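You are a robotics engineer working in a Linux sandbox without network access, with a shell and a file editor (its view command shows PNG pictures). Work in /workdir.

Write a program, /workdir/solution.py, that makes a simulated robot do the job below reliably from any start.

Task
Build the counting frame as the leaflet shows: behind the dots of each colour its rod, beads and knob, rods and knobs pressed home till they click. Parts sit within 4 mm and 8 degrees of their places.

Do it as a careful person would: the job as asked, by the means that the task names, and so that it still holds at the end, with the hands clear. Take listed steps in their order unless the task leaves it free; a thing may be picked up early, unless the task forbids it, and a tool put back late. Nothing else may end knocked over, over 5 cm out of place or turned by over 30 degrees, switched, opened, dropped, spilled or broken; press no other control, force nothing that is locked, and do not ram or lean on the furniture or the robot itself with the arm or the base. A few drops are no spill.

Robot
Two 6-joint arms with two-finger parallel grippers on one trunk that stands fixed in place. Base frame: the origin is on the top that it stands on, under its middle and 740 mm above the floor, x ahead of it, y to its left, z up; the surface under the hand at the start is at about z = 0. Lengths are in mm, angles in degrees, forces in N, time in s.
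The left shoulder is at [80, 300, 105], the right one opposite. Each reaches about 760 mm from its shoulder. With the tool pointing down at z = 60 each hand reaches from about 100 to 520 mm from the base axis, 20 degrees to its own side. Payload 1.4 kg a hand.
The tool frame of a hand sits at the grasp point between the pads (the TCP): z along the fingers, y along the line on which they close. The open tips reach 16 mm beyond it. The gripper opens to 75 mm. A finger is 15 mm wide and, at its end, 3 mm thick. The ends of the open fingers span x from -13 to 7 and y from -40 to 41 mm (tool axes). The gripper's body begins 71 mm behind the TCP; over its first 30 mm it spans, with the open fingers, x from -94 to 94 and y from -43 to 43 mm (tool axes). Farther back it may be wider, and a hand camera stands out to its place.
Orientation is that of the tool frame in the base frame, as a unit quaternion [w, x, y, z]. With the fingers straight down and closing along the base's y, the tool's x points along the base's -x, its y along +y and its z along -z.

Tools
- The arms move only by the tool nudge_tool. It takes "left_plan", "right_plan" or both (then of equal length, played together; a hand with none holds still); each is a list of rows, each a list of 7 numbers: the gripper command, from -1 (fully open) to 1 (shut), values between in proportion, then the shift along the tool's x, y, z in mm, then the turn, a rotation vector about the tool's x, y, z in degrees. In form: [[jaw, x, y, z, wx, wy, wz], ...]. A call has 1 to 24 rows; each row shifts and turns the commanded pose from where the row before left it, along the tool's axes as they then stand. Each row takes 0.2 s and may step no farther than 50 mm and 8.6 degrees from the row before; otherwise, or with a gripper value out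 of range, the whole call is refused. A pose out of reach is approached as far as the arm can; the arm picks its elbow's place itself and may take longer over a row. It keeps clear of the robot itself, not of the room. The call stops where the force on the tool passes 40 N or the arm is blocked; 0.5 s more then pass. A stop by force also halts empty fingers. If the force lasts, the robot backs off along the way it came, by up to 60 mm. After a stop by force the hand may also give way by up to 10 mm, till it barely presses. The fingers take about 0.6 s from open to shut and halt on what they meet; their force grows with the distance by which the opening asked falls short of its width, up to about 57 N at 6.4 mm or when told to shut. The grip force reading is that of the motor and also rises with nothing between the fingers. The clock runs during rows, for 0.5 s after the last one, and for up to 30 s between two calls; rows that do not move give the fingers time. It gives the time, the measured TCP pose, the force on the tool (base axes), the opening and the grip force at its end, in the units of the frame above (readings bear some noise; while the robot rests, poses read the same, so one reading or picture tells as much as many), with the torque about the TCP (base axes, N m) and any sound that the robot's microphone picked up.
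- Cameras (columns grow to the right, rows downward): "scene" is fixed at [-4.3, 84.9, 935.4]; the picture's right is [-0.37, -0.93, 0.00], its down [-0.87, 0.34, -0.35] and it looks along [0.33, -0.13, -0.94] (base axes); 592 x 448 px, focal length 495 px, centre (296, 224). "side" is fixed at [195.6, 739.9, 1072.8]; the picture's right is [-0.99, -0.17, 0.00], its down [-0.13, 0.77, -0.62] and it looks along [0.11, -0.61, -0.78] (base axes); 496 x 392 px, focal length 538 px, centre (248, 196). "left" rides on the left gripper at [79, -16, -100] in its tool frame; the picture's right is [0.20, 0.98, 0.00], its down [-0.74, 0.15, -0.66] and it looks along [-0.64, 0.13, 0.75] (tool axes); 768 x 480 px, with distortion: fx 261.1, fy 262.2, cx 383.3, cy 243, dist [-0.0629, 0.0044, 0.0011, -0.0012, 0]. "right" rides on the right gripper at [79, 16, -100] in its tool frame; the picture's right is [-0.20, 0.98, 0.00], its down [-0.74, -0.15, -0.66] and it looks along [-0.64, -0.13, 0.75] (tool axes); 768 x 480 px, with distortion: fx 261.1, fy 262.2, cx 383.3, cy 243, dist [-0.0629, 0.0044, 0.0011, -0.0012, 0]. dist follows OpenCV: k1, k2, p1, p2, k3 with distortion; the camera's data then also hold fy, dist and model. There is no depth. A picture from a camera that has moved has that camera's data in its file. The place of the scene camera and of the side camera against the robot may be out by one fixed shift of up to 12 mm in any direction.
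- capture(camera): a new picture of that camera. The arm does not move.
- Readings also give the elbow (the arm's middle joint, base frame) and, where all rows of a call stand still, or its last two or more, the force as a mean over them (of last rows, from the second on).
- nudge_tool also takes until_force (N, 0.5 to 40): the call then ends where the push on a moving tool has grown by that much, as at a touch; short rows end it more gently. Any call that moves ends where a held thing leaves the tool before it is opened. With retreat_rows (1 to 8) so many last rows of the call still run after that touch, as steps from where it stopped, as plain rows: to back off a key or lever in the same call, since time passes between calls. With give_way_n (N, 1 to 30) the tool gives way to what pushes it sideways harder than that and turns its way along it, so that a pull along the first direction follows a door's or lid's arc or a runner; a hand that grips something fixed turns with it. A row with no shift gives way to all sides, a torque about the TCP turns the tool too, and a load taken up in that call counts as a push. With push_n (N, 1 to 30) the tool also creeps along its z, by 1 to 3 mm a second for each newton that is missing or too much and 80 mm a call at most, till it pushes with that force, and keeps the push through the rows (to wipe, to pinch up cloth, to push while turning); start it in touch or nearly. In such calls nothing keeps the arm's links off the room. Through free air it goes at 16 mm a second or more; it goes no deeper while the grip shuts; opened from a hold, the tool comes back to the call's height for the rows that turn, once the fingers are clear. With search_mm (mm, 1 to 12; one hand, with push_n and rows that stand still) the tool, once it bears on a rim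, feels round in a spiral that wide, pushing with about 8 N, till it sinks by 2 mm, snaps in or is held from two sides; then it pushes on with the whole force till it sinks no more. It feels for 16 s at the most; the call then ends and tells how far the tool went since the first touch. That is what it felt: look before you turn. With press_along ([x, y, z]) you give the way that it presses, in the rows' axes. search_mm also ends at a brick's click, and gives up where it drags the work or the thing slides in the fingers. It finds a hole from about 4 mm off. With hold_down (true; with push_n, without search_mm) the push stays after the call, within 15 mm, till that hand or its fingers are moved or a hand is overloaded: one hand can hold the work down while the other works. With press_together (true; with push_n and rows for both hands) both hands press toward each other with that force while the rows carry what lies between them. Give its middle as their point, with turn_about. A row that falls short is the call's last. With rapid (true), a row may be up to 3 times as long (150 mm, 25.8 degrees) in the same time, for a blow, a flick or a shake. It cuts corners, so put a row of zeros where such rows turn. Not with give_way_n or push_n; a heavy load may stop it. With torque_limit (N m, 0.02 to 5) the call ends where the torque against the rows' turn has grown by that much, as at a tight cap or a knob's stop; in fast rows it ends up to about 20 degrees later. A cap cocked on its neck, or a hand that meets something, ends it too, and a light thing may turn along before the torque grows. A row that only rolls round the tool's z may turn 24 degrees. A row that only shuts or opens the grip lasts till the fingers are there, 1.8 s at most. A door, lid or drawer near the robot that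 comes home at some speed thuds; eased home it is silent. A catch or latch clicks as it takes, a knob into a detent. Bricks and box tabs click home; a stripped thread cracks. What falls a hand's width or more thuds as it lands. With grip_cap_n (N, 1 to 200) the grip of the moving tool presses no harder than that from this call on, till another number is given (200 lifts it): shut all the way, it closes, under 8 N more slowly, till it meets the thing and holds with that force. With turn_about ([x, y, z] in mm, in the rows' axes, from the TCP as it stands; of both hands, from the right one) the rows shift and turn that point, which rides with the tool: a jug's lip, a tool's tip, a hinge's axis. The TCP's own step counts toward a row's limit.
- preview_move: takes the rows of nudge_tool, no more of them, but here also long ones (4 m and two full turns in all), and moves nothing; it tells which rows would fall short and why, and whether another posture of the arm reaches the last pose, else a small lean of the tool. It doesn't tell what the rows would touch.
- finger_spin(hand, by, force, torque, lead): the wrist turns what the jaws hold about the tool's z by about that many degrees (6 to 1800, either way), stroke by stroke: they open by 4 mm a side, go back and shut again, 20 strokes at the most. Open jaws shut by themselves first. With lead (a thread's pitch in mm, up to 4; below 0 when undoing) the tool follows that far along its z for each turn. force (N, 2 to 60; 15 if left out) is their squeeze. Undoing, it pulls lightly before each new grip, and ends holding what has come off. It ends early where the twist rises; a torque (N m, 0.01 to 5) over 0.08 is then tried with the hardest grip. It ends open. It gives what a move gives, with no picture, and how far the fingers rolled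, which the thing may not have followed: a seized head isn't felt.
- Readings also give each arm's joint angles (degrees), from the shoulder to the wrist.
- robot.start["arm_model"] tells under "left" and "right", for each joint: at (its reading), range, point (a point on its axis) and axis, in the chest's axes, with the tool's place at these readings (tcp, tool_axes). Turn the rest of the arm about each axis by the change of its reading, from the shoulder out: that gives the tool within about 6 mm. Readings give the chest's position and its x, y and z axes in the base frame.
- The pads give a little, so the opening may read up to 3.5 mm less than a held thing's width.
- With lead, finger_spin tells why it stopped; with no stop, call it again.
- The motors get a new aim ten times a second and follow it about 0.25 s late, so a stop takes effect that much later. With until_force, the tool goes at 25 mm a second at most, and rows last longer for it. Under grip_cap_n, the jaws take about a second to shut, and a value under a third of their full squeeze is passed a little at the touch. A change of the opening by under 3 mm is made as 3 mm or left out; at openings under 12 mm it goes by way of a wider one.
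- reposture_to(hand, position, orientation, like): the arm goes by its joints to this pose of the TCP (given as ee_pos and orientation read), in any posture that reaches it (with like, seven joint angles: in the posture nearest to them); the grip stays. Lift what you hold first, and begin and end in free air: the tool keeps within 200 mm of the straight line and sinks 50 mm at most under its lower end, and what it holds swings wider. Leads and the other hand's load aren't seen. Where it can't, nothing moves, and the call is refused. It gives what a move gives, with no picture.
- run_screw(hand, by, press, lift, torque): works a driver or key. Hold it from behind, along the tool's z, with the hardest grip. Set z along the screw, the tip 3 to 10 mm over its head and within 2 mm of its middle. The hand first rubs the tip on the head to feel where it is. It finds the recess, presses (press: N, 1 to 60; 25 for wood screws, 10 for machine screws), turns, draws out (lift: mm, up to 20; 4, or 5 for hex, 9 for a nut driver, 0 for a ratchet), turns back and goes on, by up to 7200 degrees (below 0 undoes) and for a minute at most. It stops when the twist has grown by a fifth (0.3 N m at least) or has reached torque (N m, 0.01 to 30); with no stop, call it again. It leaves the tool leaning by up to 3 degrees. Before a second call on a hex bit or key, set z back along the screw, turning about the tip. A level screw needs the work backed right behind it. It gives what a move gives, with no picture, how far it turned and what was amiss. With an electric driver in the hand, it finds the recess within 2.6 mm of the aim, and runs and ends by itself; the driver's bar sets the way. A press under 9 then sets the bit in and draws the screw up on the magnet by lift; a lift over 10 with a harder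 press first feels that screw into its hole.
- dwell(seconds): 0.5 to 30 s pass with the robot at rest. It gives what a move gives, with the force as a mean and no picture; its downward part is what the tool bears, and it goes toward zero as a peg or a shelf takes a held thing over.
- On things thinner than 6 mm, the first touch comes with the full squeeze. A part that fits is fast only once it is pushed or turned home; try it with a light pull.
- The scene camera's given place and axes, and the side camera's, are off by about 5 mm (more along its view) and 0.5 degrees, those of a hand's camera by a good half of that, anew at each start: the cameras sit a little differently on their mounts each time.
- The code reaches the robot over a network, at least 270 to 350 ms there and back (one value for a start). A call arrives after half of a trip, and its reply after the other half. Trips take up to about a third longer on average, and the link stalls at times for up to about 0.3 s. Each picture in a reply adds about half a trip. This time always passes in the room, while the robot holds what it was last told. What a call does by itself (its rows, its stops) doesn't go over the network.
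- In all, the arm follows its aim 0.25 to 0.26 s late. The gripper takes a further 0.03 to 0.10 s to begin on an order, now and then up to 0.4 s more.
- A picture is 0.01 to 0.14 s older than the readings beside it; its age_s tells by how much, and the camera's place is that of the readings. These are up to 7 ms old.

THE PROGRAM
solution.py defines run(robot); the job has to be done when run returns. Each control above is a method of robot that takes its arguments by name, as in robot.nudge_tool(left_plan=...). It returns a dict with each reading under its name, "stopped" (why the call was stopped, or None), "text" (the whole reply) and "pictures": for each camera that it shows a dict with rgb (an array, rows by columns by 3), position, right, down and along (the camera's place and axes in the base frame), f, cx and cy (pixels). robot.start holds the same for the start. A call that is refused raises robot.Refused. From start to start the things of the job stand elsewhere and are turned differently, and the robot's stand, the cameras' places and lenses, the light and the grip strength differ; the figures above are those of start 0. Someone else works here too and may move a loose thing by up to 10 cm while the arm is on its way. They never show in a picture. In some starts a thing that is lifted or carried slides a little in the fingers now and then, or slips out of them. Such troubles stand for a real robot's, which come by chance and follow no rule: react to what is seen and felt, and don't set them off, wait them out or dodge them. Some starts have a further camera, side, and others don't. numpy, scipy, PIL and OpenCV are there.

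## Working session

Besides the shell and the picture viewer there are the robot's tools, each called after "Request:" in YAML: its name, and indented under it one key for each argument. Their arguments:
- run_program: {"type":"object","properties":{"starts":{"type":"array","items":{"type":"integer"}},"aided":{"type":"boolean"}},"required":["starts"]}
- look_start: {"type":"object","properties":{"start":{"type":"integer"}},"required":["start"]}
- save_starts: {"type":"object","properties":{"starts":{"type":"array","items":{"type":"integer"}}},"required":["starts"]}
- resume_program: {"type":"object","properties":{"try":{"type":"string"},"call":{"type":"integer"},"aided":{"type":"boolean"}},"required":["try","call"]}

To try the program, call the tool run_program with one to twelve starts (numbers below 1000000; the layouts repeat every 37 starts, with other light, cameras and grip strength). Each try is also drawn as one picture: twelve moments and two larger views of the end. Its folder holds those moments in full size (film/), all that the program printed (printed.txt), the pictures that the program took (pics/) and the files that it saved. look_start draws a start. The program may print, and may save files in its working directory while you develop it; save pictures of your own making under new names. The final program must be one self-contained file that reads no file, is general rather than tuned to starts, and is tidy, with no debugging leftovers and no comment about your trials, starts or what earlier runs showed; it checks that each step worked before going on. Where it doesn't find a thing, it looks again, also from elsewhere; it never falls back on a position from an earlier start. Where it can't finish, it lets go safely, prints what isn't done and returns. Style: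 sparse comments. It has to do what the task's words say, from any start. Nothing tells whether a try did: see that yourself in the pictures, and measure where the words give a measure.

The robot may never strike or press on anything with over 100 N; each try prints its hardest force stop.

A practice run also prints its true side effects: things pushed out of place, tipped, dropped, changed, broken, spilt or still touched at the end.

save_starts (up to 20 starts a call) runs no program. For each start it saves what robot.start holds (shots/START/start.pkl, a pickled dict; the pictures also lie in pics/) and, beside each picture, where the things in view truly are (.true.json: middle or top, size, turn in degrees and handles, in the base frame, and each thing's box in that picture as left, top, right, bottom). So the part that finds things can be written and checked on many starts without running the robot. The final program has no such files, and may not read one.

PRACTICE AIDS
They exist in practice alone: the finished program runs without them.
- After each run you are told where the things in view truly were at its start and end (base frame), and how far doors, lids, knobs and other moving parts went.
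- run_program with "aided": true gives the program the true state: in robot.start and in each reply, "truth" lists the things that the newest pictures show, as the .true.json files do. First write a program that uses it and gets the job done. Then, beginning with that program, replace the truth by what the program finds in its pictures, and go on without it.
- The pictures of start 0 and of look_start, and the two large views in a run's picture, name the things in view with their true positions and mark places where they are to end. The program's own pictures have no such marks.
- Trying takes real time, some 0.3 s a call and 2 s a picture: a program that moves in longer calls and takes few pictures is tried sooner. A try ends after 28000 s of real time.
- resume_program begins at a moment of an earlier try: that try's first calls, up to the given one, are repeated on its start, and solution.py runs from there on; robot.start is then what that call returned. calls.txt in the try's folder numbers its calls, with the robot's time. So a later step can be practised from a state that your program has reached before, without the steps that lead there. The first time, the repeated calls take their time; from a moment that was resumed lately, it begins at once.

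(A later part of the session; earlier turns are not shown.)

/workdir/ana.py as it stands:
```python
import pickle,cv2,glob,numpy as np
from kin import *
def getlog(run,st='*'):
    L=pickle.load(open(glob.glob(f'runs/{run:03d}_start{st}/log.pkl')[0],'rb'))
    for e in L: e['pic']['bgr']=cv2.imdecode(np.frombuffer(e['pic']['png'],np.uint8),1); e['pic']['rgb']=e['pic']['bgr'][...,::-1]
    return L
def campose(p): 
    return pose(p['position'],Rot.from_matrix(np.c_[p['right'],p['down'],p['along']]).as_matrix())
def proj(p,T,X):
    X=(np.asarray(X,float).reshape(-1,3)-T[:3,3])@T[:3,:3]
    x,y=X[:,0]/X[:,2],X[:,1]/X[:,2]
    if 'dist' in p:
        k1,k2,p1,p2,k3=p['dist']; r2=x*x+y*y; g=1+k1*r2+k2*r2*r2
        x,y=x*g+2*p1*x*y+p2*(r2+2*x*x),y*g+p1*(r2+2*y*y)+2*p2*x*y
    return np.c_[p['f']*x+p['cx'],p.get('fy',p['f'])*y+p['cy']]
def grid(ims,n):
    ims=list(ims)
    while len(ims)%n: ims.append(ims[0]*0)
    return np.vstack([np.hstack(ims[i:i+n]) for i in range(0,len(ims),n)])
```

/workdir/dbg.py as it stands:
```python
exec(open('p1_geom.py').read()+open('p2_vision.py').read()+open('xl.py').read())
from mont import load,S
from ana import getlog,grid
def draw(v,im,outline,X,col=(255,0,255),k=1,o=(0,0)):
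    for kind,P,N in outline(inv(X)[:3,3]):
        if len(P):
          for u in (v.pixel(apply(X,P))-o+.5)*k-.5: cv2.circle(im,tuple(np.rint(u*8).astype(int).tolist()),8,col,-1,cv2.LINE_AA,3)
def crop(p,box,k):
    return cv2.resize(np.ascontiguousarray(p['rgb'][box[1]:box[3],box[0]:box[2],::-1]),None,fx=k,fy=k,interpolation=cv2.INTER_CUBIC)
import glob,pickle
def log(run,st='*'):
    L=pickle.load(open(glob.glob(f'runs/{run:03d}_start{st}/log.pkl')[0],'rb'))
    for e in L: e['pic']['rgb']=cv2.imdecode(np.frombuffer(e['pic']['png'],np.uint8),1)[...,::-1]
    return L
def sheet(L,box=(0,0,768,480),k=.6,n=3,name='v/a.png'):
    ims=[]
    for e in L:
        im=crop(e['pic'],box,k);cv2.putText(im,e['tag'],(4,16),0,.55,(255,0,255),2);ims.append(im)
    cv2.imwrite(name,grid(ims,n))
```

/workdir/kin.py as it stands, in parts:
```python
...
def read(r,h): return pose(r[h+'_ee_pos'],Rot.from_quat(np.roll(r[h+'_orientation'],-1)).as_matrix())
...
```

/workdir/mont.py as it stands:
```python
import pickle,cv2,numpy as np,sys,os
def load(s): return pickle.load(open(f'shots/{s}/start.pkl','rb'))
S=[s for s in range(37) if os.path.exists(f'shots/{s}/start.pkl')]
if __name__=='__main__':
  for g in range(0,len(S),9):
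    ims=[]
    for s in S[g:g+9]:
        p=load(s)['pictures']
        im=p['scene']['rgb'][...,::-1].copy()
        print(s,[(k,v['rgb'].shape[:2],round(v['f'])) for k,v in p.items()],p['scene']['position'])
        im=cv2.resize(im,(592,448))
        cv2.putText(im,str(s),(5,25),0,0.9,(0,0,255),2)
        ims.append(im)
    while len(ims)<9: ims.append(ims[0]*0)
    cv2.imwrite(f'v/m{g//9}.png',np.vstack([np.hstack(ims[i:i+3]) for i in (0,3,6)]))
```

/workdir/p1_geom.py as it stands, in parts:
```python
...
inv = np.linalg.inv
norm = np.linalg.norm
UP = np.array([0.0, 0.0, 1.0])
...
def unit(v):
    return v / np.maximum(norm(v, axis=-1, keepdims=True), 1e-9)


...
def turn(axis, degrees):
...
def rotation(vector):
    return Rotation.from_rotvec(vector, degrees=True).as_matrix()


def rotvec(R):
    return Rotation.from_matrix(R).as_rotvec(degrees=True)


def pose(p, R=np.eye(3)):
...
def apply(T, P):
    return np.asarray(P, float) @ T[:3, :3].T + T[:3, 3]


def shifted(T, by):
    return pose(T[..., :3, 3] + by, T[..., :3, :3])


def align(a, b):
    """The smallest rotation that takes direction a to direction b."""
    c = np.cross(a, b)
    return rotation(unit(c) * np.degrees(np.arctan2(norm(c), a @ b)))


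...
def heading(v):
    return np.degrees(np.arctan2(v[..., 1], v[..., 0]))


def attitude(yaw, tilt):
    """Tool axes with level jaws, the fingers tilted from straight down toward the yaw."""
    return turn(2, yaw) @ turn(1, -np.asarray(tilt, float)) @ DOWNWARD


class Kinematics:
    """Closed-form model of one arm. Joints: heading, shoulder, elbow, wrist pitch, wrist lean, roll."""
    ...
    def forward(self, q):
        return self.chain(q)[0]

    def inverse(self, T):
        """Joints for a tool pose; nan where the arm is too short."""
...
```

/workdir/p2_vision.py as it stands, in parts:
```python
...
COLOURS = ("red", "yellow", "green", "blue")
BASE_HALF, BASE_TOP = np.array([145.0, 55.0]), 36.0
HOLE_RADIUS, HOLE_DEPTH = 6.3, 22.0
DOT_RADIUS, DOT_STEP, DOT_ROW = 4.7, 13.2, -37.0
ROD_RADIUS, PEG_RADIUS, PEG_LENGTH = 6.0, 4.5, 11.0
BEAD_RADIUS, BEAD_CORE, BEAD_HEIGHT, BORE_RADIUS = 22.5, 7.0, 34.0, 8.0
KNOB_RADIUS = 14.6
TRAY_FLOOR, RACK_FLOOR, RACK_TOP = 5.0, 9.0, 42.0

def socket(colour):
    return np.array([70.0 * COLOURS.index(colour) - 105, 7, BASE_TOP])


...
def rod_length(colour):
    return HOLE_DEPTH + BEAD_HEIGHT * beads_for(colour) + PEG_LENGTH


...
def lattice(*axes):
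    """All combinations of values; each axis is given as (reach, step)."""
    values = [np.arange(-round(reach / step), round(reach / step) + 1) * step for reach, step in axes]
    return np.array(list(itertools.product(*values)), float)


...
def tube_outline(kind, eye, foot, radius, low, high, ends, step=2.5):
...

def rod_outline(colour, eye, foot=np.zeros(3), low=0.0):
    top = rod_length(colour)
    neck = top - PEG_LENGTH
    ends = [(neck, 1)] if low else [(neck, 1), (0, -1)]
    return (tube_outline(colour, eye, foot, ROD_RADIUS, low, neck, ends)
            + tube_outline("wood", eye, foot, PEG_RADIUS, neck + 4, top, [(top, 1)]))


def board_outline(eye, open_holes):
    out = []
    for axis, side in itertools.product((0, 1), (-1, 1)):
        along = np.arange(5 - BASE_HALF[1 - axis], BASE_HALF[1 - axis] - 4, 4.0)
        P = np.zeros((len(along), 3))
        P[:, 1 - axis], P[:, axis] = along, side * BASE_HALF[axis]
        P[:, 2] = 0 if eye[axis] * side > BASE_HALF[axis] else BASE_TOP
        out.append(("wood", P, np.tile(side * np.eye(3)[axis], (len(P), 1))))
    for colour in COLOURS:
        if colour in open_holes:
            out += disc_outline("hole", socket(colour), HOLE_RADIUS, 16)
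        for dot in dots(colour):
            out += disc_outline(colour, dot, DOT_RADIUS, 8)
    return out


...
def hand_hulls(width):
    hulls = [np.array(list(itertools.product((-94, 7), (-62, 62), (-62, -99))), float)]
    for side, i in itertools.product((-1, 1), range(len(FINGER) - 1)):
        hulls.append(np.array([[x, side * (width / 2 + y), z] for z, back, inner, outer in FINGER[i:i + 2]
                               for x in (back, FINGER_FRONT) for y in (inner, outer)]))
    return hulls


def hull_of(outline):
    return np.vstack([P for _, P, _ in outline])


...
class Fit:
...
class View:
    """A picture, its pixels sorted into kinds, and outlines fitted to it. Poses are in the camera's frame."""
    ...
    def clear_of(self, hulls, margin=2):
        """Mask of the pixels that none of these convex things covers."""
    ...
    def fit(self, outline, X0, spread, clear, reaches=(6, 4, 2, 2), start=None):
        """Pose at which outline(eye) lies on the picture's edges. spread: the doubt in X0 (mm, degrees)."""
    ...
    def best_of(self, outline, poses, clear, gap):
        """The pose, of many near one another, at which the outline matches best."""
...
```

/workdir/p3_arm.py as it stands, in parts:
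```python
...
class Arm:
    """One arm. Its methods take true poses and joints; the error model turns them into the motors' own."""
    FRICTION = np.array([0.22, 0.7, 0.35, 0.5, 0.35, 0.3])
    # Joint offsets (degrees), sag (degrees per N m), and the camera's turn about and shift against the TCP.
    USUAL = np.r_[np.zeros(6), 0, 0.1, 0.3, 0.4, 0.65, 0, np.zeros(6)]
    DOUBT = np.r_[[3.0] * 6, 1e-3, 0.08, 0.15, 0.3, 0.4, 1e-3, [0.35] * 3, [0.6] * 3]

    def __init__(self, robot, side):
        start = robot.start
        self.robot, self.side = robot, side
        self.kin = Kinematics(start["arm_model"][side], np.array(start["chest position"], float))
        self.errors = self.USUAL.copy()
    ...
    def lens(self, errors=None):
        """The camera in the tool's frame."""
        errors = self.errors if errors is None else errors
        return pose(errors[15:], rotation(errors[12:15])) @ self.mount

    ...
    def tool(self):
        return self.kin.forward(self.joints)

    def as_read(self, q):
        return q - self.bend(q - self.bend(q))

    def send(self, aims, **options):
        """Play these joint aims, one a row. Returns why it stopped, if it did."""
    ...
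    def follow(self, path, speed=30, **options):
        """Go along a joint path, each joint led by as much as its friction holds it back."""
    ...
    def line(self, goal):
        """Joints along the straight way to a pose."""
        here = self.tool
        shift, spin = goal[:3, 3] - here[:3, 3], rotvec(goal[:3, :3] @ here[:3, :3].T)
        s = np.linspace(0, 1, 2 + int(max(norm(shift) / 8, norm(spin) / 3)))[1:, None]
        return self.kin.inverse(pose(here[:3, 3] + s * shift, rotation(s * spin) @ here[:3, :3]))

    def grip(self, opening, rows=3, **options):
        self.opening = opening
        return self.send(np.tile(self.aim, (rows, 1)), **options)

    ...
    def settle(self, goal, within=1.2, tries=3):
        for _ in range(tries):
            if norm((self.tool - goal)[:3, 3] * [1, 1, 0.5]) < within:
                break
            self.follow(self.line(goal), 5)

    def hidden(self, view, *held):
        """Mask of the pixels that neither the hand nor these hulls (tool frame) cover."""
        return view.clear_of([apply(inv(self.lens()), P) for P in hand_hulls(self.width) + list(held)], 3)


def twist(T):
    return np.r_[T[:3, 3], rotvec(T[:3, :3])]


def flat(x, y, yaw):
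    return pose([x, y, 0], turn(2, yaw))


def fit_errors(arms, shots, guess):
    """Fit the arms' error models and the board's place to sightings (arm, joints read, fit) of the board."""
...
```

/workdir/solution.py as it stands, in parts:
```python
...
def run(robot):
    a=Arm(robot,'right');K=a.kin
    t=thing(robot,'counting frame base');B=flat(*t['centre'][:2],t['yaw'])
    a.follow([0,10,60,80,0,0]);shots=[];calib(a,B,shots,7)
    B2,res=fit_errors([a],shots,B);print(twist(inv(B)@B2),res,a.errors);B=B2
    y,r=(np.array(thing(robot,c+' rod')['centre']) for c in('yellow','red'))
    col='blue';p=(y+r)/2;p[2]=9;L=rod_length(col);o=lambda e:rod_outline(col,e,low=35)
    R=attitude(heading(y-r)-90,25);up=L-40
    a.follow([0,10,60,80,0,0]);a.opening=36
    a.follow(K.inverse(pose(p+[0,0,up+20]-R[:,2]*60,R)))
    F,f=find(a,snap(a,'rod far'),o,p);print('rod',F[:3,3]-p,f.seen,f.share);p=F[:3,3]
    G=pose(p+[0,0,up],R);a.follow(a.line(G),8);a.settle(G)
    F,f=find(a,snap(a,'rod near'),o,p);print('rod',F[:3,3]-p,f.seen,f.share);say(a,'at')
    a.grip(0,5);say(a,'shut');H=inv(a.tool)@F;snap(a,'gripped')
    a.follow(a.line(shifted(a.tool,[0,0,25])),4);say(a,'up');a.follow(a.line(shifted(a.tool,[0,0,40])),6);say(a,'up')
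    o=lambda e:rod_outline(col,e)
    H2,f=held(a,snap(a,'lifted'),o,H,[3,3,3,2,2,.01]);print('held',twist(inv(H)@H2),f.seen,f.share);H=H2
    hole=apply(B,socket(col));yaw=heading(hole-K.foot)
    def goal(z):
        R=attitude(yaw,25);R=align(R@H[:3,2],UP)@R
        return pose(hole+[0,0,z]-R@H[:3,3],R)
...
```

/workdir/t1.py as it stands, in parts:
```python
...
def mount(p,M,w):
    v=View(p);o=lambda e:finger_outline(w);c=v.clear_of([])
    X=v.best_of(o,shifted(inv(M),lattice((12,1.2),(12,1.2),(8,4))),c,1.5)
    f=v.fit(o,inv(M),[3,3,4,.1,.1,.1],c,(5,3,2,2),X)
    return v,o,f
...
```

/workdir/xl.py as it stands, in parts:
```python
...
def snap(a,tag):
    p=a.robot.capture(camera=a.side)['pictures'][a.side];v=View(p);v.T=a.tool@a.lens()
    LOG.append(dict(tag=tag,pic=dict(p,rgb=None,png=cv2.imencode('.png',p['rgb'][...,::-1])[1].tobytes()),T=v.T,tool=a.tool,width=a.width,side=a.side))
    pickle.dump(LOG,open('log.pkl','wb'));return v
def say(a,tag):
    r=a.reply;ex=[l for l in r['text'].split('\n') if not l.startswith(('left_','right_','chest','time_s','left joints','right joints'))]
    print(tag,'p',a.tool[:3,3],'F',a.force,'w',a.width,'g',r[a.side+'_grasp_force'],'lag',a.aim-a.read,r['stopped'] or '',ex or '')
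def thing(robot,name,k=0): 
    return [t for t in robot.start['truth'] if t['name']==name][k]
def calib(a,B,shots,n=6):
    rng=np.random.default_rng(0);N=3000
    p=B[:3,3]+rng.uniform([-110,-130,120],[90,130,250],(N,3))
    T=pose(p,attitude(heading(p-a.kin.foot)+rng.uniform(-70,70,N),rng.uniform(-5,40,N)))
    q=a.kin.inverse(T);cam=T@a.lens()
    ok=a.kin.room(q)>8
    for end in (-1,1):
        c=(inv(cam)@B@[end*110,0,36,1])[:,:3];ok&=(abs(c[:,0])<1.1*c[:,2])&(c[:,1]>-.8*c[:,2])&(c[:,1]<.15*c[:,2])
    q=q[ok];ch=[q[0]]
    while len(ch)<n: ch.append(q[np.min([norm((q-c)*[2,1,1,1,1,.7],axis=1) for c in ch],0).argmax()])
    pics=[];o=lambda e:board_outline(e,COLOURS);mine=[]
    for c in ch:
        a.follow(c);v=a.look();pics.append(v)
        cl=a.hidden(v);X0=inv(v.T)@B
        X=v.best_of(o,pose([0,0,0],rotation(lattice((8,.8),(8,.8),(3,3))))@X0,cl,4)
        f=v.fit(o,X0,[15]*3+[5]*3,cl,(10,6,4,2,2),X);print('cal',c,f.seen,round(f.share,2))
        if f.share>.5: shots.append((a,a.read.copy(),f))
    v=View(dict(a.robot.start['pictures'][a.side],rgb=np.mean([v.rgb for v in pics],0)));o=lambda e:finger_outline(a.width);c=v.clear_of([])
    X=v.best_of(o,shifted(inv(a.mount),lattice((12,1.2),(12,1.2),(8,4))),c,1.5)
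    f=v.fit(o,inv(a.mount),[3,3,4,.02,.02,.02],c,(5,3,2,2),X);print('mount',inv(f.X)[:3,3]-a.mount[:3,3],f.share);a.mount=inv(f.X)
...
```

View /workdir/v/a.png

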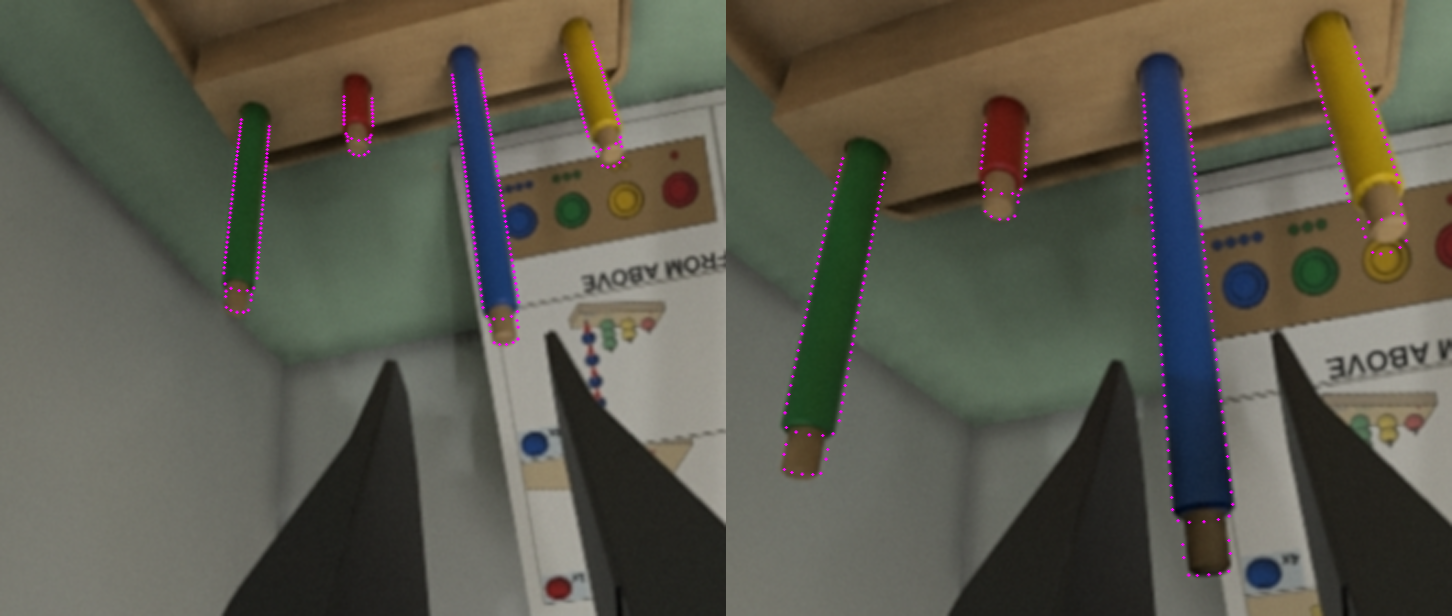

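```bash
cd /workdir; python - <<'E'
s=open('p2_vision.py').read()
a=s.index('def rod_outline');b=s.index('def board_outline')
s=s[:a]+'''def rod_outline(colour, eye, origin=np.zeros(3), sunk=0.0):
    """A rod that reaches so far below the origin, where it passes into a hole."""
    top = rod_length(colour) - sunk
    neck = top - PEG_LENGTH
    return (tube_outline(colour, eye, origin, ROD_RADIUS, 0, neck, [(0, -1)] * 2)
            + tube_outline("wood", eye, origin, PEG_RADIUS, neck + 4, top, [(top, 1)] * 2)
            + [(colour, origin + neck * UP + PEG_RADIUS * unit((eye - origin) * [1, 1, 0]) * np.ones((6, 1)),
                np.tile(UP, (6, 1)))])


'''+s[b:]
s=s.replace("6.0, 4.5, 11.0","6.0, 4.0, 12.0").replace("HOLE_RADIUS, HOLE_DEPTH = 6.3, 22.0","HOLE_RADIUS, HOLE_DEPTH = 6.3, 21.0")
open('p2_vision.py','w').write(s)
E
cat > t2.py <<'E'
exec(open('dbg.py').read())
L=log(10);ims=[]
pos={'yellow':[493,-174],'blue':[493,-222],'red':[493,-270],'green':[493,-318]}
for top in (36,39,42,45):
 for e in L[:2]:
    v=View(e['pic']);v.T=e['T'];cl=v.clear_of([apply(inv(inv(e['tool'])@e['T']),P) for P in hand_hulls(e['width'])],3)
    b=(170,50,500,330);im=crop(e['pic'],b,2.2);print(top,end=' ')
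    for c,p in pos.items():
        o=lambda e:rod_outline(c,e,sunk=top-9);X0=inv(v.T)@pose(p+[top-3])
        G=lattice((10,2),(6,2),(3,1.5),(3,1.5))
        X=v.best_of(o,X0@pose(np.c_[G[:,:2],0*G[:,0]],rotation(np.c_[G[:,2:],0*G[:,0]])),cl,3)
        f=v.fit(o,X0,[6,6,1.5,2.5,2.5,.01],cl,(6,4,2,2),X);D=inv(X0)@f.X;print(c[0],D[:3,3].round(1),rotvec(D[:3,:3])[:2].round(1),round(f.share,2),end='')
        draw(v,im,o,f.X,k=2.2,o=b[:2])
    print()
    if top==39: ims.append(im)
e=L[5];v=View(e['pic'])
cv2.imwrite('v/a.png',grid(ims[:2],2))
E
python t2.py
```

```text
36 y [ 0.5  1.3 -0.5] [-0.9  1.7] 0.81b [ 3.2  1.  -2.2] [-0.3  1.8] 0.89r [ 2.5  0.3 -0.4] [-0.6 -1.1] 0.8g [ 4.6 -1.  -1.4] [0.3 1. ] 0.97
36 y [ 1.   0.3 -1.2] [-1.1  2.6] 0.71b [ 1.5 -0.6 -0.3] [0.1 3.4] 0.87r [ 2.2 -1.4 -0.7] [-0.7 -0. ] 0.81g [ 3.7 -3.1 -1.6] [2.4 2.9] 0.98
39 y [-1.5  0.8 -0.3] [-1.3  3.4] 0.78b [ 1.3  1.3 -2.1] [-0.2  2.7] 0.87r [ 0.4  1.1 -0.1] [0.3 1.6] 0.78g [ 2.7  0.2 -1.4] [1.  2.2] 0.97
39 y [-1.1 -0.4 -0.8] [-1.6  4.4] 0.68b [-0.4 -0.4 -0.2] [0.2 4.3] 0.84r [-0.3  0.2  0.2] [0.8 2.6] 0.78g [ 1.7 -0.9 -1.3] [3.7 4. ] 0.93
42 y [-3.4  0.2 -0.1] [-1.8  5.3] 0.76b [-0.6  1.7 -1.8] [0.  3.5] 0.75r [-0.5  1.5  0.2] [0.9 2.7] 0.69g [ 0.6  1.7 -1.3] [1.8 3.3] 0.91
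42 y [-3.3 -1.1 -0.4] [-2.3  6.4] 0.64b [-2.1 -0.3 -0.1] [0.2 5.2] 0.78r [-1.9  1.2  1. ] [1.9 4.3] 0.71g [ 6.7 -6.2 -2.2] [0.9 1.5] 0.88
45 y [-5.1  0.1 -0.5] [-0.7  1.1] 0.61b [-2.4  1.9 -1.7] [0.1 4.3] 0.76r [ 1.   1.  -0.1] [0.3 0.6] 0.63g [ 6.2 -2.3 -1.4] [-0.5  0.2] 0.94
45 y [-5.6 -1.8  0.3] [-3.   8.4] 0.49b [-3.6 -0.4  0.2] [0.1 5.7] 0.71r [ 1.7 -0.8 -0.3] [-0.2  0.4] 0.65g [ 6.7 -6.3 -1.3] [0.3 1. ] 0.94
```

View /workdir/v/a.png

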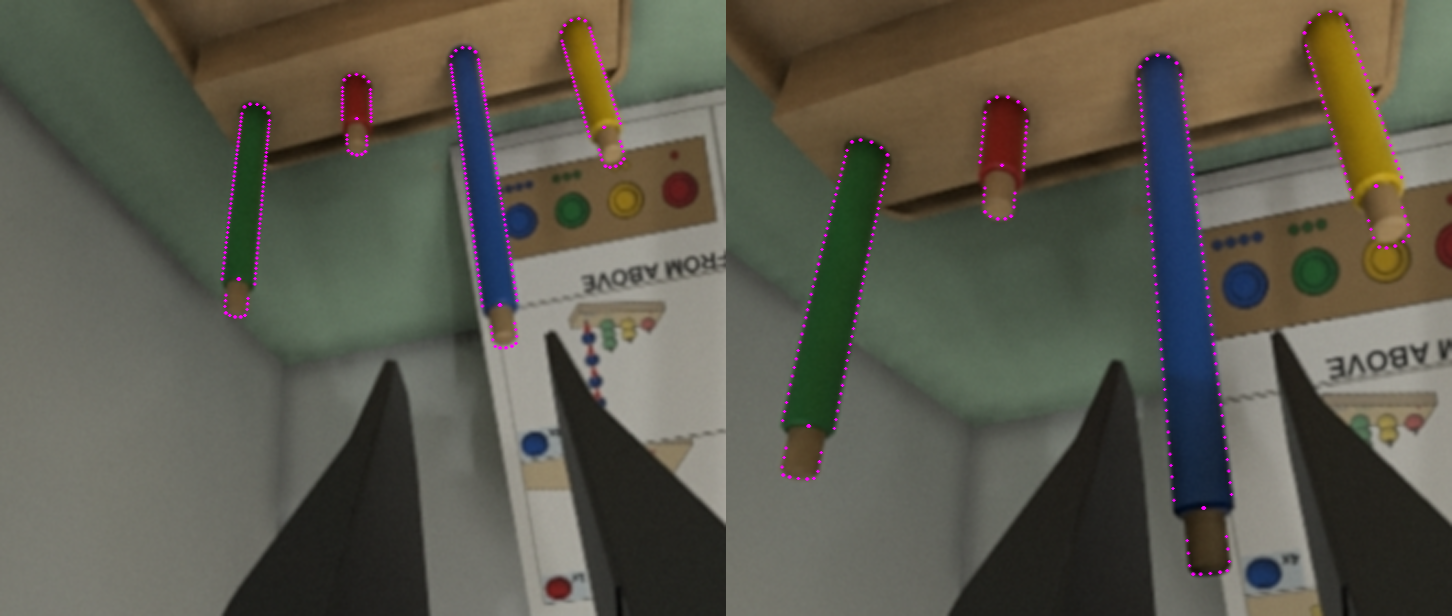

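```bash
cd /workdir; sed -i 's/5.0, 9.0, 42.0/5.0, 9.0, 35.0/' p2_vision.py
cat >> xl.py <<'E'
def findrod(a,v,c,p):
    o=lambda e:rod_outline(c,e,sunk=26);X0=inv(v.T)@pose([p[0],p[1],35]);cl=a.hidden(v)
    G=lattice((10,2),(8,2),(3,1.5),(3,1.5))
    X=v.best_of(o,X0@pose(np.c_[G[:,:2],0*G[:,0]],rotation(np.c_[G[:,2:],0*G[:,0]])),cl,3)
    f=v.fit(o,X0,[6,6,1.5,2.5,2.5,.01],cl,(6,4,2,2),X);F=v.T@f.X@pose([0,0,-26]);print('rod',(v.T@f.X)[:3,3]-[p[0],p[1],35],F[:3,2],f.seen,round(f.share,2));return F
def heldrod(a,v,c,H):
    P=pose([0,0,-(inv(H)[2,3])]);o=lambda e:rod_outline(c,e,P[:3,3]);X0=inv(a.lens())@H@inv(P);cl=a.hidden(v)
    G=lattice((4,2),(6,2),(6,1))
    X=v.best_of(o,inv(a.lens())@pose(np.c_[G[:,0],0*G[:,0],G[:,1]],turn(1,G[:,2]))@H@inv(P),cl,3)
    f=v.fit(o,X0,[2,2,2,2,2,.01],cl,(6,4,2,2),X);H2=a.lens()@f.X@P;print('held',twist(H2@inv(H)),f.seen,round(f.share,2));return H2
HOME=[0,10,60,80,0,0]
def setup(robot):
    a,l=Arm(robot,'right'),Arm(robot,'left')
    t=thing(robot,'counting frame base');B=flat(*t['centre'][:2],t['yaw']);shots=[]
    for x in (l,a): x.follow(HOME)
    for x in (l,a): calib(x,B,shots,7);x.follow(HOME)
    B2,res=fit_errors([a,l],shots,B);print('B',twist(inv(B)@B2),res,a.errors,l.errors,sep='\n');pickle.dump([(s[0].side,s[1],vars(s[2])) for s in shots],open('shots.pkl','wb'))
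    return a,l,B2
def pickrod(a,robot,col,tilt):
    y,r=(np.array(thing(robot,c+' rod')['centre']) for c in('yellow','red'));K=a.kin
    p=y+(r-y)/2*('yellow','blue','red','green').index(col);p[2]=9;L=rod_length(col)
    R=attitude(heading(y-r)-90,tilt);up=L-40 if col!='red' else L-20
    a.opening=36;a.follow(K.inverse(pose(p+[0,0,up+20]-R[:,2]*60,R)))
    F=findrod(a,snap(a,'rod far'),col,p)
    G=pose(apply(F,[0,0,up]),R);a.follow(a.line(G),8);a.settle(G)
    F=findrod(a,snap(a,'rod near'),col,p)
    a.grip(0,5);say(a,'shut');H=inv(a.tool)@F
    a.follow(a.line(shifted(a.tool,F[:3,2]*30)),4);a.follow(a.line(shifted(a.tool,[0,0,35])),6)
    return heldrod(a,snap(a,'lifted'),col,H)
E
sed -i "s/print('cal',c,f.seen,round(f.share,2))/print(round(f.share,2),end=' ')/" xl.py
cat > e.py <<'E'
def run(robot):
    a,l,B=setup(robot);K=a.kin;D=[]
    for yaw,tilt in ((40,30),(100,20)):
        G=pose(apply(B,[70,20,62]),attitude(yaw,tilt));a.opening=0
        a.follow(K.inverse(shifted(G,[0,0,60])));a.follow(a.line(G),8);a.follow(a.line(shifted(G,[0,0,-9])),3);A=K.forward(a.aim)
        for k in range(0,40,4):
            a.send(np.array([K.inverse(shifted(A,[0,0,-k+d])) for d in(3,2,1,0,0,0,0)]));D.append((a.aim.copy(),a.read.copy(),a.force,a.reply['right_moment']))
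            if a.force[2]>20: break
        say(a,'pressed');a.send(np.array([K.inverse(shifted(A,[0,0,10]))]));a.follow(a.line(shifted(G,[0,0,90])))
    pickle.dump(D,open('D.pkl','wb'));a.follow(HOME)
    col='blue';H=pickrod(a,robot,col,20);o=lambda e:rod_outline(col,e)
    hole=apply(B,socket(col));yaw=heading(hole-K.foot)
    def goal(z):
        R=attitude(yaw,20);R=align(R@H[:3,2],UP)@R
        return pose(hole+[0,0,z]-R@H[:3,3],R)
    a.follow(K.inverse(goal(40)));a.follow(a.line(goal(10)),5);a.settle(goal(10))
    for z in (6,4):
        v=snap(a,'hover');H=heldrod(a,v,col,H)
        g=v.fit(lambda e:board_outline(e,COLOURS),inv(v.T)@B,[2]*3+[.4]*3,a.hidden(v,apply(H,hull_of(o(UP)))))
        h2=apply(v.T@g.X,socket(col));print('hole',h2-hole,g.seen,g.share,'tip',(a.tool@H)[:3,3]-h2);hole=h2
        a.settle(goal(z),.8)
    for z in (0,-4,-8,-12,-16,-20,-24):
        st=a.follow(a.line(goal(z)),2);say(a,'z%d'%z);print('   tip',(a.tool@H)[:3,3]-hole);
        if st or a.force[2]>9: break
    snap(a,'touch')
    a.send(np.tile(a.aim,(3,1)),push_n=15,search_mm=4,press_along=(-a.tool[2,:3]).tolist());say(a,'search');print('   tip',(a.tool@H)[:3,3]-hole);snap(a,'push')
    a.send(np.tile(a.aim,(3,1)),push_n=28,search_mm=2,press_along=(-a.tool[2,:3]).tolist());say(a,'search');print('   tip',(a.tool@H)[:3,3]-hole);snap(a,'push')
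    a.grip(36,4);say(a,'open');snap(a,'open')
E
cat p1_geom.py p2_vision.py p3_arm.py xl.py e.py > solution.py
```

```text
(no output)
```

Request:
run_program:
  starts: [0]
  aided: true

```text
start 0: the program ran to its end; ended at 264 s after 94 calls; force stops 0; side effects: none; picture: runs/011_start0/film.png
truly, at the start (base frame, mm): counting frame base middle [341.0, -7.0, 18.0], turned -156.0 degrees; red dough bead middle [396.0, 277.0, 22.0], turned 92.0 degrees; yellow dough bead middle [270.0, -212.0, 22.0], turned 137.0 degrees; yellow dough bead middle [249.0, 270.0, 22.0], turned -80.0 degrees; green dough bead middle [323.0, 271.0, 22.0], turned -174.0 degrees; green dough bead middle [471.0, 277.0, 22.0], turned -33.0 degrees; green dough bead middle [274.0, -290.0, 22.0], turned 106.0 degrees; blue dough bead middle [248.0, 187.0, 22.0], turned -127.0 degrees; blue dough bead middle [326.0, 188.0, 22.0], turned 14.0 degrees; blue dough bead middle [470.0, 196.0, 22.0], turned 155.0 degrees; blue dough bead middle [397.0, 194.0, 22.0], turned -64.0 degrees; red rod middle [483.0, -276.0, 43.0], turned -90.0 degrees; red knob middle [346.0, -292.0, 20.0], turned -90.0 degrees; yellow rod middle [483.0, -180.0, 60.0], turned -90.0 degrees; yellow knob middle [413.0, -212.0, 20.0], turned -90.0 degrees; green rod middle [483.0, -324.0, 77.0], turned -90.0 degrees
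truly, at the end (base frame, mm): counting frame base middle [341.0, -7.0, 18.0], turned -156.0 degrees; red dough bead middle [396.0, 277.0, 22.0], turned 92.0 degrees; yellow dough bead middle [270.0, -212.0, 22.0], turned 137.0 degrees; yellow dough bead middle [249.0, 270.0, 22.0], turned -80.0 degrees; green dough bead middle [323.0, 271.0, 22.0], turned -174.0 degrees; green dough bead middle [471.0, 277.0, 22.0], turned -33.0 degrees; green dough bead middle [274.0, -290.0, 22.0], turned 106.0 degrees; blue dough bead middle [248.0, 187.0, 22.0], turned -127.0 degrees; blue dough bead middle [326.0, 188.0, 22.0], turned 14.0 degrees; blue dough bead middle [470.0, 196.0, 22.0], turned 155.0 degrees; blue dough bead middle [397.0, 194.0, 22.0], turned -64.0 degrees; red rod middle [483.0, -276.0, 43.0], turned -90.0 degrees; red knob middle [346.0, -292.0, 20.0], turned -90.0 degrees; yellow rod middle [483.0, -180.0, 60.0], turned -90.0 degrees; yellow knob middle [413.0, -212.0, 20.0], turned -90.0 degrees; green rod middle [483.0, -324.0, 77.0], turned -90.0 degrees
0.91 0.95 0.92 1.0 0.85 0.99 0.61 mount [ 1.59 -0.91 -2.08] 1.0
0.95 0.85 0.98 0.99 0.85 0.7 1.0 mount [ 0.51 -0.94 -0.96] 1.0
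B
[-10.31  -1.     0.     0.     0.     0.55]
[4.62 3.65 7.05 2.93 3.65 2.91 7.09 3.19 6.7  3.4  2.73 3.29 3.4  1.77]
[ 0.17 -0.17 -1.83 -2.19  0.88 -1.18  0.    0.06  0.23  0.4   0.52 -0.    0.   -0.09 -0.08  1.12  0.37 -0.73]
[ 1.51 -0.93 -1.34 -0.44 -0.99 -0.77 -0.    0.13  0.36  0.38  1.04  0.   -0.25  0.26  0.12 -0.22 -0.41 -0.5 ]
pressed p [312.33 -30.9   51.8 ] F [-4.1 -3.  15.5] w 0.0 g 40.2 lag [-0.06  4.03  2.19  2.25 -0.18 -0.35]  
pressed p [293.97 -48.62  52.83] F [-0.7 -2.6 21.2] w 0.0 g 39.5 lag [-0.36  3.96  2.74 -4.57  0.47  0.87]  
rod [10.98  6.99 -1.23] [ 0. -0.  1.] 136.0 0.63
rod [11.93  5.89 -3.21] [ 0.05 -0.    1.  ] 136.0 0.9
shut p [ 493.01 -220.92  134.6 ] F [-2.8 -0.8 -0.1] w 10.7 g 57.3 lag [ 0.06  0.06  0.86  0.11 -0.17  0.18]  
held [-1.51  0.27  1.33  0.31  0.35 -0.13] 105.0 0.9
held [-0.9  -0.18  0.98 -0.05 -0.04  0.02] 105.0 0.94
hole [ 0.59 -0.72  1.09] 275.0 0.9309090909090909 tip [0.8  1.88 7.37]
held [-0.94 -0.15  0.7   0.22 -1.62 -0.09] 103.0 0.9
hole [0.44 0.39 0.31] 276.0 0.9311594202898551 tip [3.01 2.86 5.48]
z0 p [250.66 -59.44 167.68] F [-2.7 -2.4 -2.9] w 10.7 g 56.7 lag [-0.16  0.38 -0.41  0.42  0.39 -0.24]  
   tip [0.95 0.61 0.21]
z-4 p [250.12 -60.02 164.05] F [1.6 2.7 2.1] w 10.7 g 56.7 lag [-0.14 -0.48  0.57 -0.52  0.33 -0.13]  
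   tip [-0.47 -0.1  -3.49]
z-8 p [249.39 -60.64 163.83] F [1.2 1.9 5.3] w 10.7 g 56.9 lag [-0.2  -0.37  0.72 -0.69  0.39  0.26]  
   tip [-0.59 -0.12 -3.64]
z-12 p [249.19 -61.57 163.43] F [0.8 0.5 9.1] w 10.7 g 57.1 lag [-0.12  0.61  0.88 -0.99  0.28  0.24]  
   tip [-0.28 -0.24 -3.95]
search p [247.18 -62.3  161.83] F [-0.3 -2.7  9.7] w 10.5 g 56.8 lag [-0.6   9.16 -9.28  9.61  0.87  0.67]  ['the right tool went since the first touch: [-0.6, -0.6, -1.0]']
   tip [10.76 14.25 -1.99]
search p [248.23 -63.56 160.71] F [ 1.4  1.9 11.3] w 10.5 g 57.1 lag [ -0.21   9.64 -10.06  10.34   0.61   0.29]  ['the right tool went since the first touch: [0.1, -0.1, -0.6]']
   tip [12.31 13.78 -2.86]
open p [229.74 -85.88 134.  ] F [0.6 0.1 1. ] w 35.5 g 0.1 lag [ -0.29   8.35 -12.78   5.45   0.63   0.7 ]
```

```bash
cd /workdir; head -22 runs/011_start0/printed.txt | cut -c1-250; python -c "
exec(open('dbg.py').read())
L=log(11);sheet(L[3:9],(200,0,520,330),1.3)"
```

```text
0.91 0.95 0.92 1.0 0.85 0.99 0.61 mount [ 1.59 -0.91 -2.08] 1.0
0.95 0.85 0.98 0.99 0.85 0.7 1.0 mount [ 0.51 -0.94 -0.96] 1.0
B
[-10.31  -1.     0.     0.     0.     0.55]
[4.62 3.65 7.05 2.93 3.65 2.91 7.09 3.19 6.7  3.4  2.73 3.29 3.4  1.77]
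[ 0.17 -0.17 -1.83 -2.19  0.88 -1.18  0.    0.06  0.23  0.4   0.52 -0.    0.   -0.09 -0.08  1.12  0.37 -0.73]
[ 1.51 -0.93 -1.34 -0.44 -0.99 -0.77 -0.    0.13  0.36  0.38  1.04  0.   -0.25  0.26  0.12 -0.22 -0.41 -0.5 ]
pressed p [312.33 -30.9   51.8 ] F [-4.1 -3.  15.5] w 0.0 g 40.2 lag [-0.06  4.03  2.19  2.25 -0.18 -0.35]  
pressed p [293.97 -48.62  52.83] F [-0.7 -2.6 21.2] w 0.0 g 39.5 lag [-0.36  3.96  2.74 -4.57  0.47  0.87]  
rod [10.98  6.99 -1.23] [ 0. -0.  1.] 136.0 0.63
rod [11.93  5.89 -3.21] [ 0.05 -0.    1.  ] 136.0 0.9
shut p [ 493.01 -220.92  134.6 ] F [-2.8 -0.8 -0.1] w 10.7 g 57.3 lag [ 0.06  0.06  0.86  0.11 -0.17  0.18]  
held [-1.51  0.27  1.33  0.31  0.35 -0.13] 105.0 0.9
held [-0.9  -0.18  0.98 -0.05 -0.04  0.02] 105.0 0.94
hole [ 0.59 -0.72  1.09] 275.0 0.9309090909090909 tip [0.8  1.88 7.37]
held [-0.94 -0.15  0.7   0.22 -1.62 -0.09] 103.0 0.9
hole [0.44 0.39 0.31] 276.0 0.9311594202898551 tip [3.01 2.86 5.48]
z0 p [250.66 -59.44 167.68] F [-2.7 -2.4 -2.9] w 10.7 g 56.7 lag [-0.16  0.38 -0.41  0.42  0.39 -0.24]  
   tip [0.95 0.61 0.21]
z-4 p [250.12 -60.02 164.05] F [1.6 2.7 2.1] w 10.7 g 56.7 lag [-0.14 -0.48  0.57 -0.52  0.33 -0.13]  
   tip [-0.47 -0.1  -3.49]
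z-8 p [249.39 -60.64 163.83] F [1.2 1.9 5.3] w 10.7 g 56.9 lag [-0.2  -0.37  0.72 -0.69  0.39  0.26]  
```

View /workdir/v/a.png

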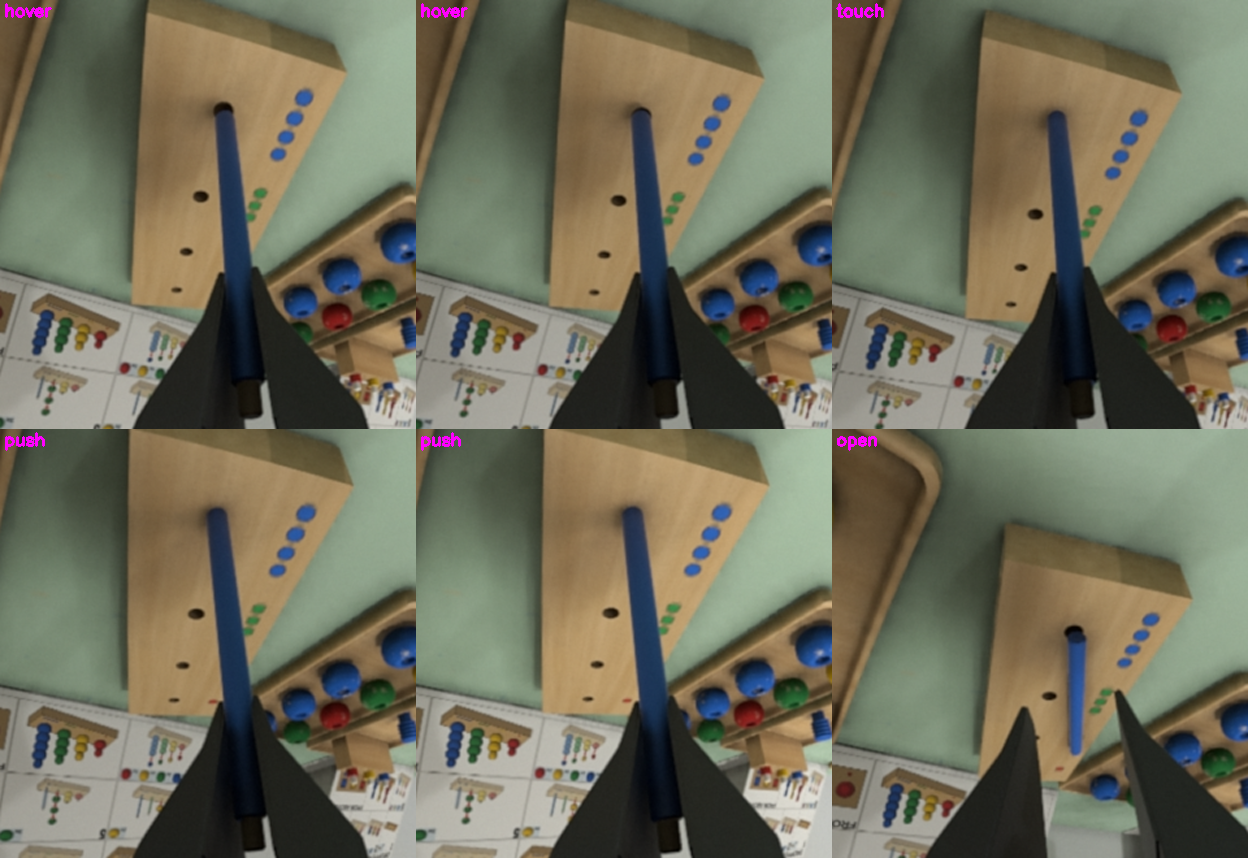

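```bash
cd /workdir; cat > t2.py <<'E'
exec(open('dbg.py').read()+open('p3_arm.py').read())
st=load(0);K=Kinematics(st['arm_model']['right'],np.array(st['chest position']))
D=pickle.load(open('runs/011_start0/D.pkl','rb'))
def jac(q):
    T=K.forward(q);Ts=K.forward(q+.01*np.eye(6))
    return np.c_[(Ts[:,:3,3]-T[:3,3])/1000,np.radians(rotvec(Ts[:,:3,:3]@T[:3,:3].T))]/np.radians(.01)
for aim,q,F,M in D:
    tau=-jac(q)@np.r_[F,M];print(aim-q,tau,F,K.forward(q)[:3,3].round(1))
class R: start=st
arms={h:Arm(R,h) for h in('right','left')}
for h,d in(('left',[1.59,-.91,-2.08]),('right',[.51,-.94,-.96])): arms[h].mount[:3,3]+=d
shots=[(arms[h],q,Fit(f['X'],f['information'],1,1)) for h,q,f in pickle.load(open('runs/011_start0/shots.pkl','rb'))]
for z in (4,0,-4,-8):
    B=shifted(flat(341,-7,-156),[0,0,z]);B2,res=fit_errors(list(arms.values()),shots,B);print(z,(B2-B)[:3,3],norm(res),res)
E
python t2.py
```

```text
[-0.14  0.57  0.43 -0.39 -0.46 -0.33] [-0.16  0.87  0.58 -0.13 -0.05 -0.08] [-0.9 -0.6  3.4] [289.4 -61.   47.7]
[-0.16  0.85  0.92 -0.72 -0.33 -0.26] [-0.22  2.02  2.01  0.42 -0.01 -0.02] [-0.4  0.5  6.7] [290.8 -59.8  47.5]
[-0.14  1.31  1.09 -0.53 -0.36 -0.38] [-0.48  2.37  2.73  0.86 -0.2   0.05] [0.  2.  7.4] [292.4 -58.2  47.1]
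[-0.1   1.68  1.29 -0.16 -0.38 -0.28] [-0.06  2.79  2.71  0.59 -0.    0.01] [-0.2  0.   9.1] [294.6 -55.9  46.7]
[-0.2   2.02  1.5   0.13 -0.18 -0.25] [-0.24  3.21  2.91  0.57 -0.06 -0.01] [-1.1 -0.3 10.4] [296.6 -53.7  46.2]
[-0.14  2.36  1.77  0.48 -0.25 -0.3 ] [-0.26  3.41  2.98  0.54 -0.02 -0.03] [-1.5 -0.6 11. ] [299.1 -51.2  46.1]
[-0.13  2.82  1.79  1.06 -0.25 -0.33] [-0.21  3.86  2.86  0.3  -0.01 -0.  ] [-2.9 -2.2 12.5] [301.3 -48.9  45.7]
[-0.13  3.26  1.86  1.57 -0.11 -0.28] [-0.17  4.62  3.73  0.67  0.03 -0.01] [-2.5 -2.  14.5] [303.7 -46.8  45.4]
[-0.12  3.52  2.08  2.   -0.02 -0.21] [ 0.04  4.7   3.54  0.54  0.11 -0.04] [-2.7 -3.1 14.8] [306.3 -44.3  44.9]
[-0.06  4.03  2.19  2.25 -0.18 -0.35] [-0.33  4.95  3.56  0.5  -0.08  0.03] [-4.1 -3.  15.5] [308.  -42.5  44.8]
[-0.14  0.64  0.51 -0.56  0.42  0.12] [-0.06  1.19  0.94  0.01 -0.02  0.04] [-0.3  0.1  3.9] [289.4 -60.9  50.4]
[-0.12  0.87  1.15 -1.43  0.42  0.11] [0.05 2.27 1.95 0.13 0.   0.02] [0.3 0.2 7.4] [289.5 -60.9  50.3]
[-0.14  1.34  1.46 -1.98  0.29  0.17] [ 0.2   2.84  2.53  0.25  0.03 -0.06] [1.  0.  9.2] [289.1 -60.6  50.1]
[-0.19  1.78  1.78 -2.6   0.4   0.23] [ 0.38  4.06  3.78  0.54  0.14 -0.12] [ 2.   0.2 12.9] [288.9 -60.8  49.7]
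[-0.25  2.39  1.92 -2.96  0.38  0.42] [ 0.27  4.51  3.78  0.26  0.06 -0.1 ] [ 0.8 -0.7 14.5] [288.5 -60.5  49.5]
[-0.19  2.89  2.23 -3.55  0.35  0.39] [-0.18  4.89  4.03  0.22 -0.15 -0.04] [-0.4  0.1 15.8] [288.7 -60.7  49.4]
[-0.26  3.53  2.34 -3.9   0.46  0.67] [ 0.28  5.31  4.01 -0.11  0.12 -0.05] [-0.4 -2.  17.5] [288.5 -60.6  49.2]
[-0.36  3.96  2.74 -4.57  0.47  0.87] [ 0.36  6.45  4.81 -0.15  0.07 -0.02] [-0.7 -2.6 21.2] [288.1 -60.1  49.1]
4 [8.7  5.41 0.  ] 16.392728257690834 [4.75 3.67 6.9  3.24 3.59 3.07 7.15 3.19 6.8  3.42 2.8  3.2  3.41 1.79]
0 [9.02 5.11 0.  ] 16.2639911800147 [4.62 3.65 7.05 2.92 3.65 2.91 7.09 3.19 6.7  3.4  2.73 3.29 3.4  1.77]
-4 [9.29 4.83 0.  ] 16.23527375886239 [4.53 3.65 7.24 2.75 3.73 2.77 7.04 3.18 6.62 3.39 2.68 3.36 3.39 1.77]
-8 [9.53 4.57 0.  ] 16.302515744931238 [4.5  3.67 7.49 2.73 3.84 2.64 7.01 3.18 6.55 3.38 2.63 3.43 3.39 1.78]
```

```bash
cd /workdir; python - <<'E'
s=open('p1_geom.py').read()
s+='''
    def jacobian(self, q, point):
        """Millimetres per degree of each joint, of a point given in the tool's frame."""
        return (self.forward(q + 0.01 * np.eye(6)) - self.forward(q))[:, :3] @ np.r_[point, 1] * 100
'''
open('p1_geom.py','w').write(s)
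s=open('p3_arm.py').read()
s=s.replace("    # Joint offsets (deg","    STIFFNESS = np.array([80.0, 80, 80, 10, 10, 10])\n    # Joint offsets (deg")
s=s.replace('''    def hidden(self''','''    def lead_for(self, force, point):
        """Degrees by which the aim must lead each joint for the tool to push with this force at this point."""
        return np.degrees(self.kin.jacobian(self.read, point) @ force * 0.0573 / self.STIFFNESS)

    def hidden(self''')
open('p3_arm.py','w').write(s)
E
cat >> xl.py <<'E'
def press(a,q0,point,f0,f1,n=6):
    return a.send(np.array([q0+a.lead_for(-UP*f,point) for f in list(np.linspace(f0,f1,n))+[f1]*2]))
def eye_at(a,p,d,yaw,el):
    R=attitude(yaw,50-el);L=a.lens();c=R@L[:3,2];return pose(p-c*d-R@L[:3,3],R)
E
cat > e.py <<'E'
def run(robot):
    a,l,B=setup(robot);K=a.kin
    col='red';o=lambda e:rod_outline(col,e)
    for c,z in(('blue',0),):
        hole=apply(B,socket(c));a.opening=75
        for R,d in((attitude(30,0),[-30,0,-28]),(attitude(30,-15),[-45,0,-25])):
            G=pose(hole-turn(2,30)@d,R);a.follow(K.inverse(shifted(G,[0,0,60])));a.follow(a.line(G),8);snap(a,'hole')
    a.follow(a.line(shifted(G,[0,0,90])));a.follow(HOME)
    p=np.array(thing(robot,'yellow dough bead')['centre'])+[9,5,0];G=pose(p+[15,0,48],attitude(0,0));a.follow(K.inverse(shifted(G,[0,0,60])));a.follow(a.line(G),8);snap(a,'bead')
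    a.follow(a.line(shifted(G,[0,0,90])));a.follow(HOME)
    col='yellow';t=30
    y,r=(np.array(thing(robot,c+' rod')['centre'])+[9,5,0] for c in('yellow','red'))
    p=y.copy();p[2]=9;R=attitude(-25,t);up=70
    a.opening=30;a.follow(K.inverse(pose(p+[0,0,up+20]-R[:,2]*60,R)))
    F=findrod(a,snap(a,'rod far'),col,p)
    G=pose(apply(F,[0,0,up]),R);a.follow(a.line(G),8);a.settle(G)
    F=findrod(a,snap(a,'rod near'),col,p)
    a.grip(0,5);say(a,'shut');H=inv(a.tool)@F;o=lambda e:rod_outline(col,e)
    a.follow(a.line(shifted(a.tool,F[:3,2]*30)),4);a.follow(a.line(shifted(a.tool,[-40,30,35])),6);a.follow(a.line(shifted(a.tool,[-60,0,30])),10)
    H=heldrod(a,snap(a,'lifted'),col,H)
    hole=apply(B,socket('blue'));yaw=heading(hole-K.foot)
    def goal(z):
        R=attitude(yaw,t);R=align(R@H[:3,2],UP)@R
        return pose(hole+[0,0,z]-R@H[:3,3],R)
    a.follow(K.inverse(goal(40)))
    G=pose(hole+[30,55,62],attitude(-100,35));l.opening=75;l.follow(l.kin.inverse(shifted(G,[0,60,80])));l.follow(l.line(G),8);snap(l,'side')
    a.follow(a.line(goal(10)),5);a.settle(goal(10));snap(l,'side')
    for z in (6,4):
        v=snap(a,'hover');H=heldrod(a,v,col,H)
        g=v.fit(lambda e:board_outline(e,COLOURS),inv(v.T)@B,[2]*3+[.4]*3,a.hidden(v,apply(H,hull_of(o(UP)))))
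        h2=apply(v.T@g.X,socket('blue'));print('hole',h2-hole,g.seen,g.share,'tip',(a.tool@H)[:3,3]-h2);hole=h2
        a.settle(goal(z),.8)
    for z in (0,-4,-8,-12,-16,-20,-24):
        st=a.follow(a.line(goal(z)),2);say(a,'z%d'%z);print('   tip',(a.tool@H)[:3,3]-hole);snap(l,'side%d'%z)
        if (a.tool@H)[2,3]-hole[2]>z+3: break
    q0=a.read.copy();f0=3
    for f in (8,12,16,20,25,30):
        press(a,q0,[0,0,0],f0,f);f0=f;say(a,'press%d'%f);print('   tip',(a.tool@H)[:3,3]-hole);snap(l,'press%d'%f)
        q0=a.as_read(K.inverse(goal((a.tool@H)[2,3]-hole[2])))
    press(a,q0,[0,0,0],f0,0)
    a.grip(36,4);say(a,'open');snap(a,'open');snap(l,'open')
E
cat p1_geom.py p2_vision.py p3_arm.py xl.py e.py > solution.py
```

```text
(no output)
```

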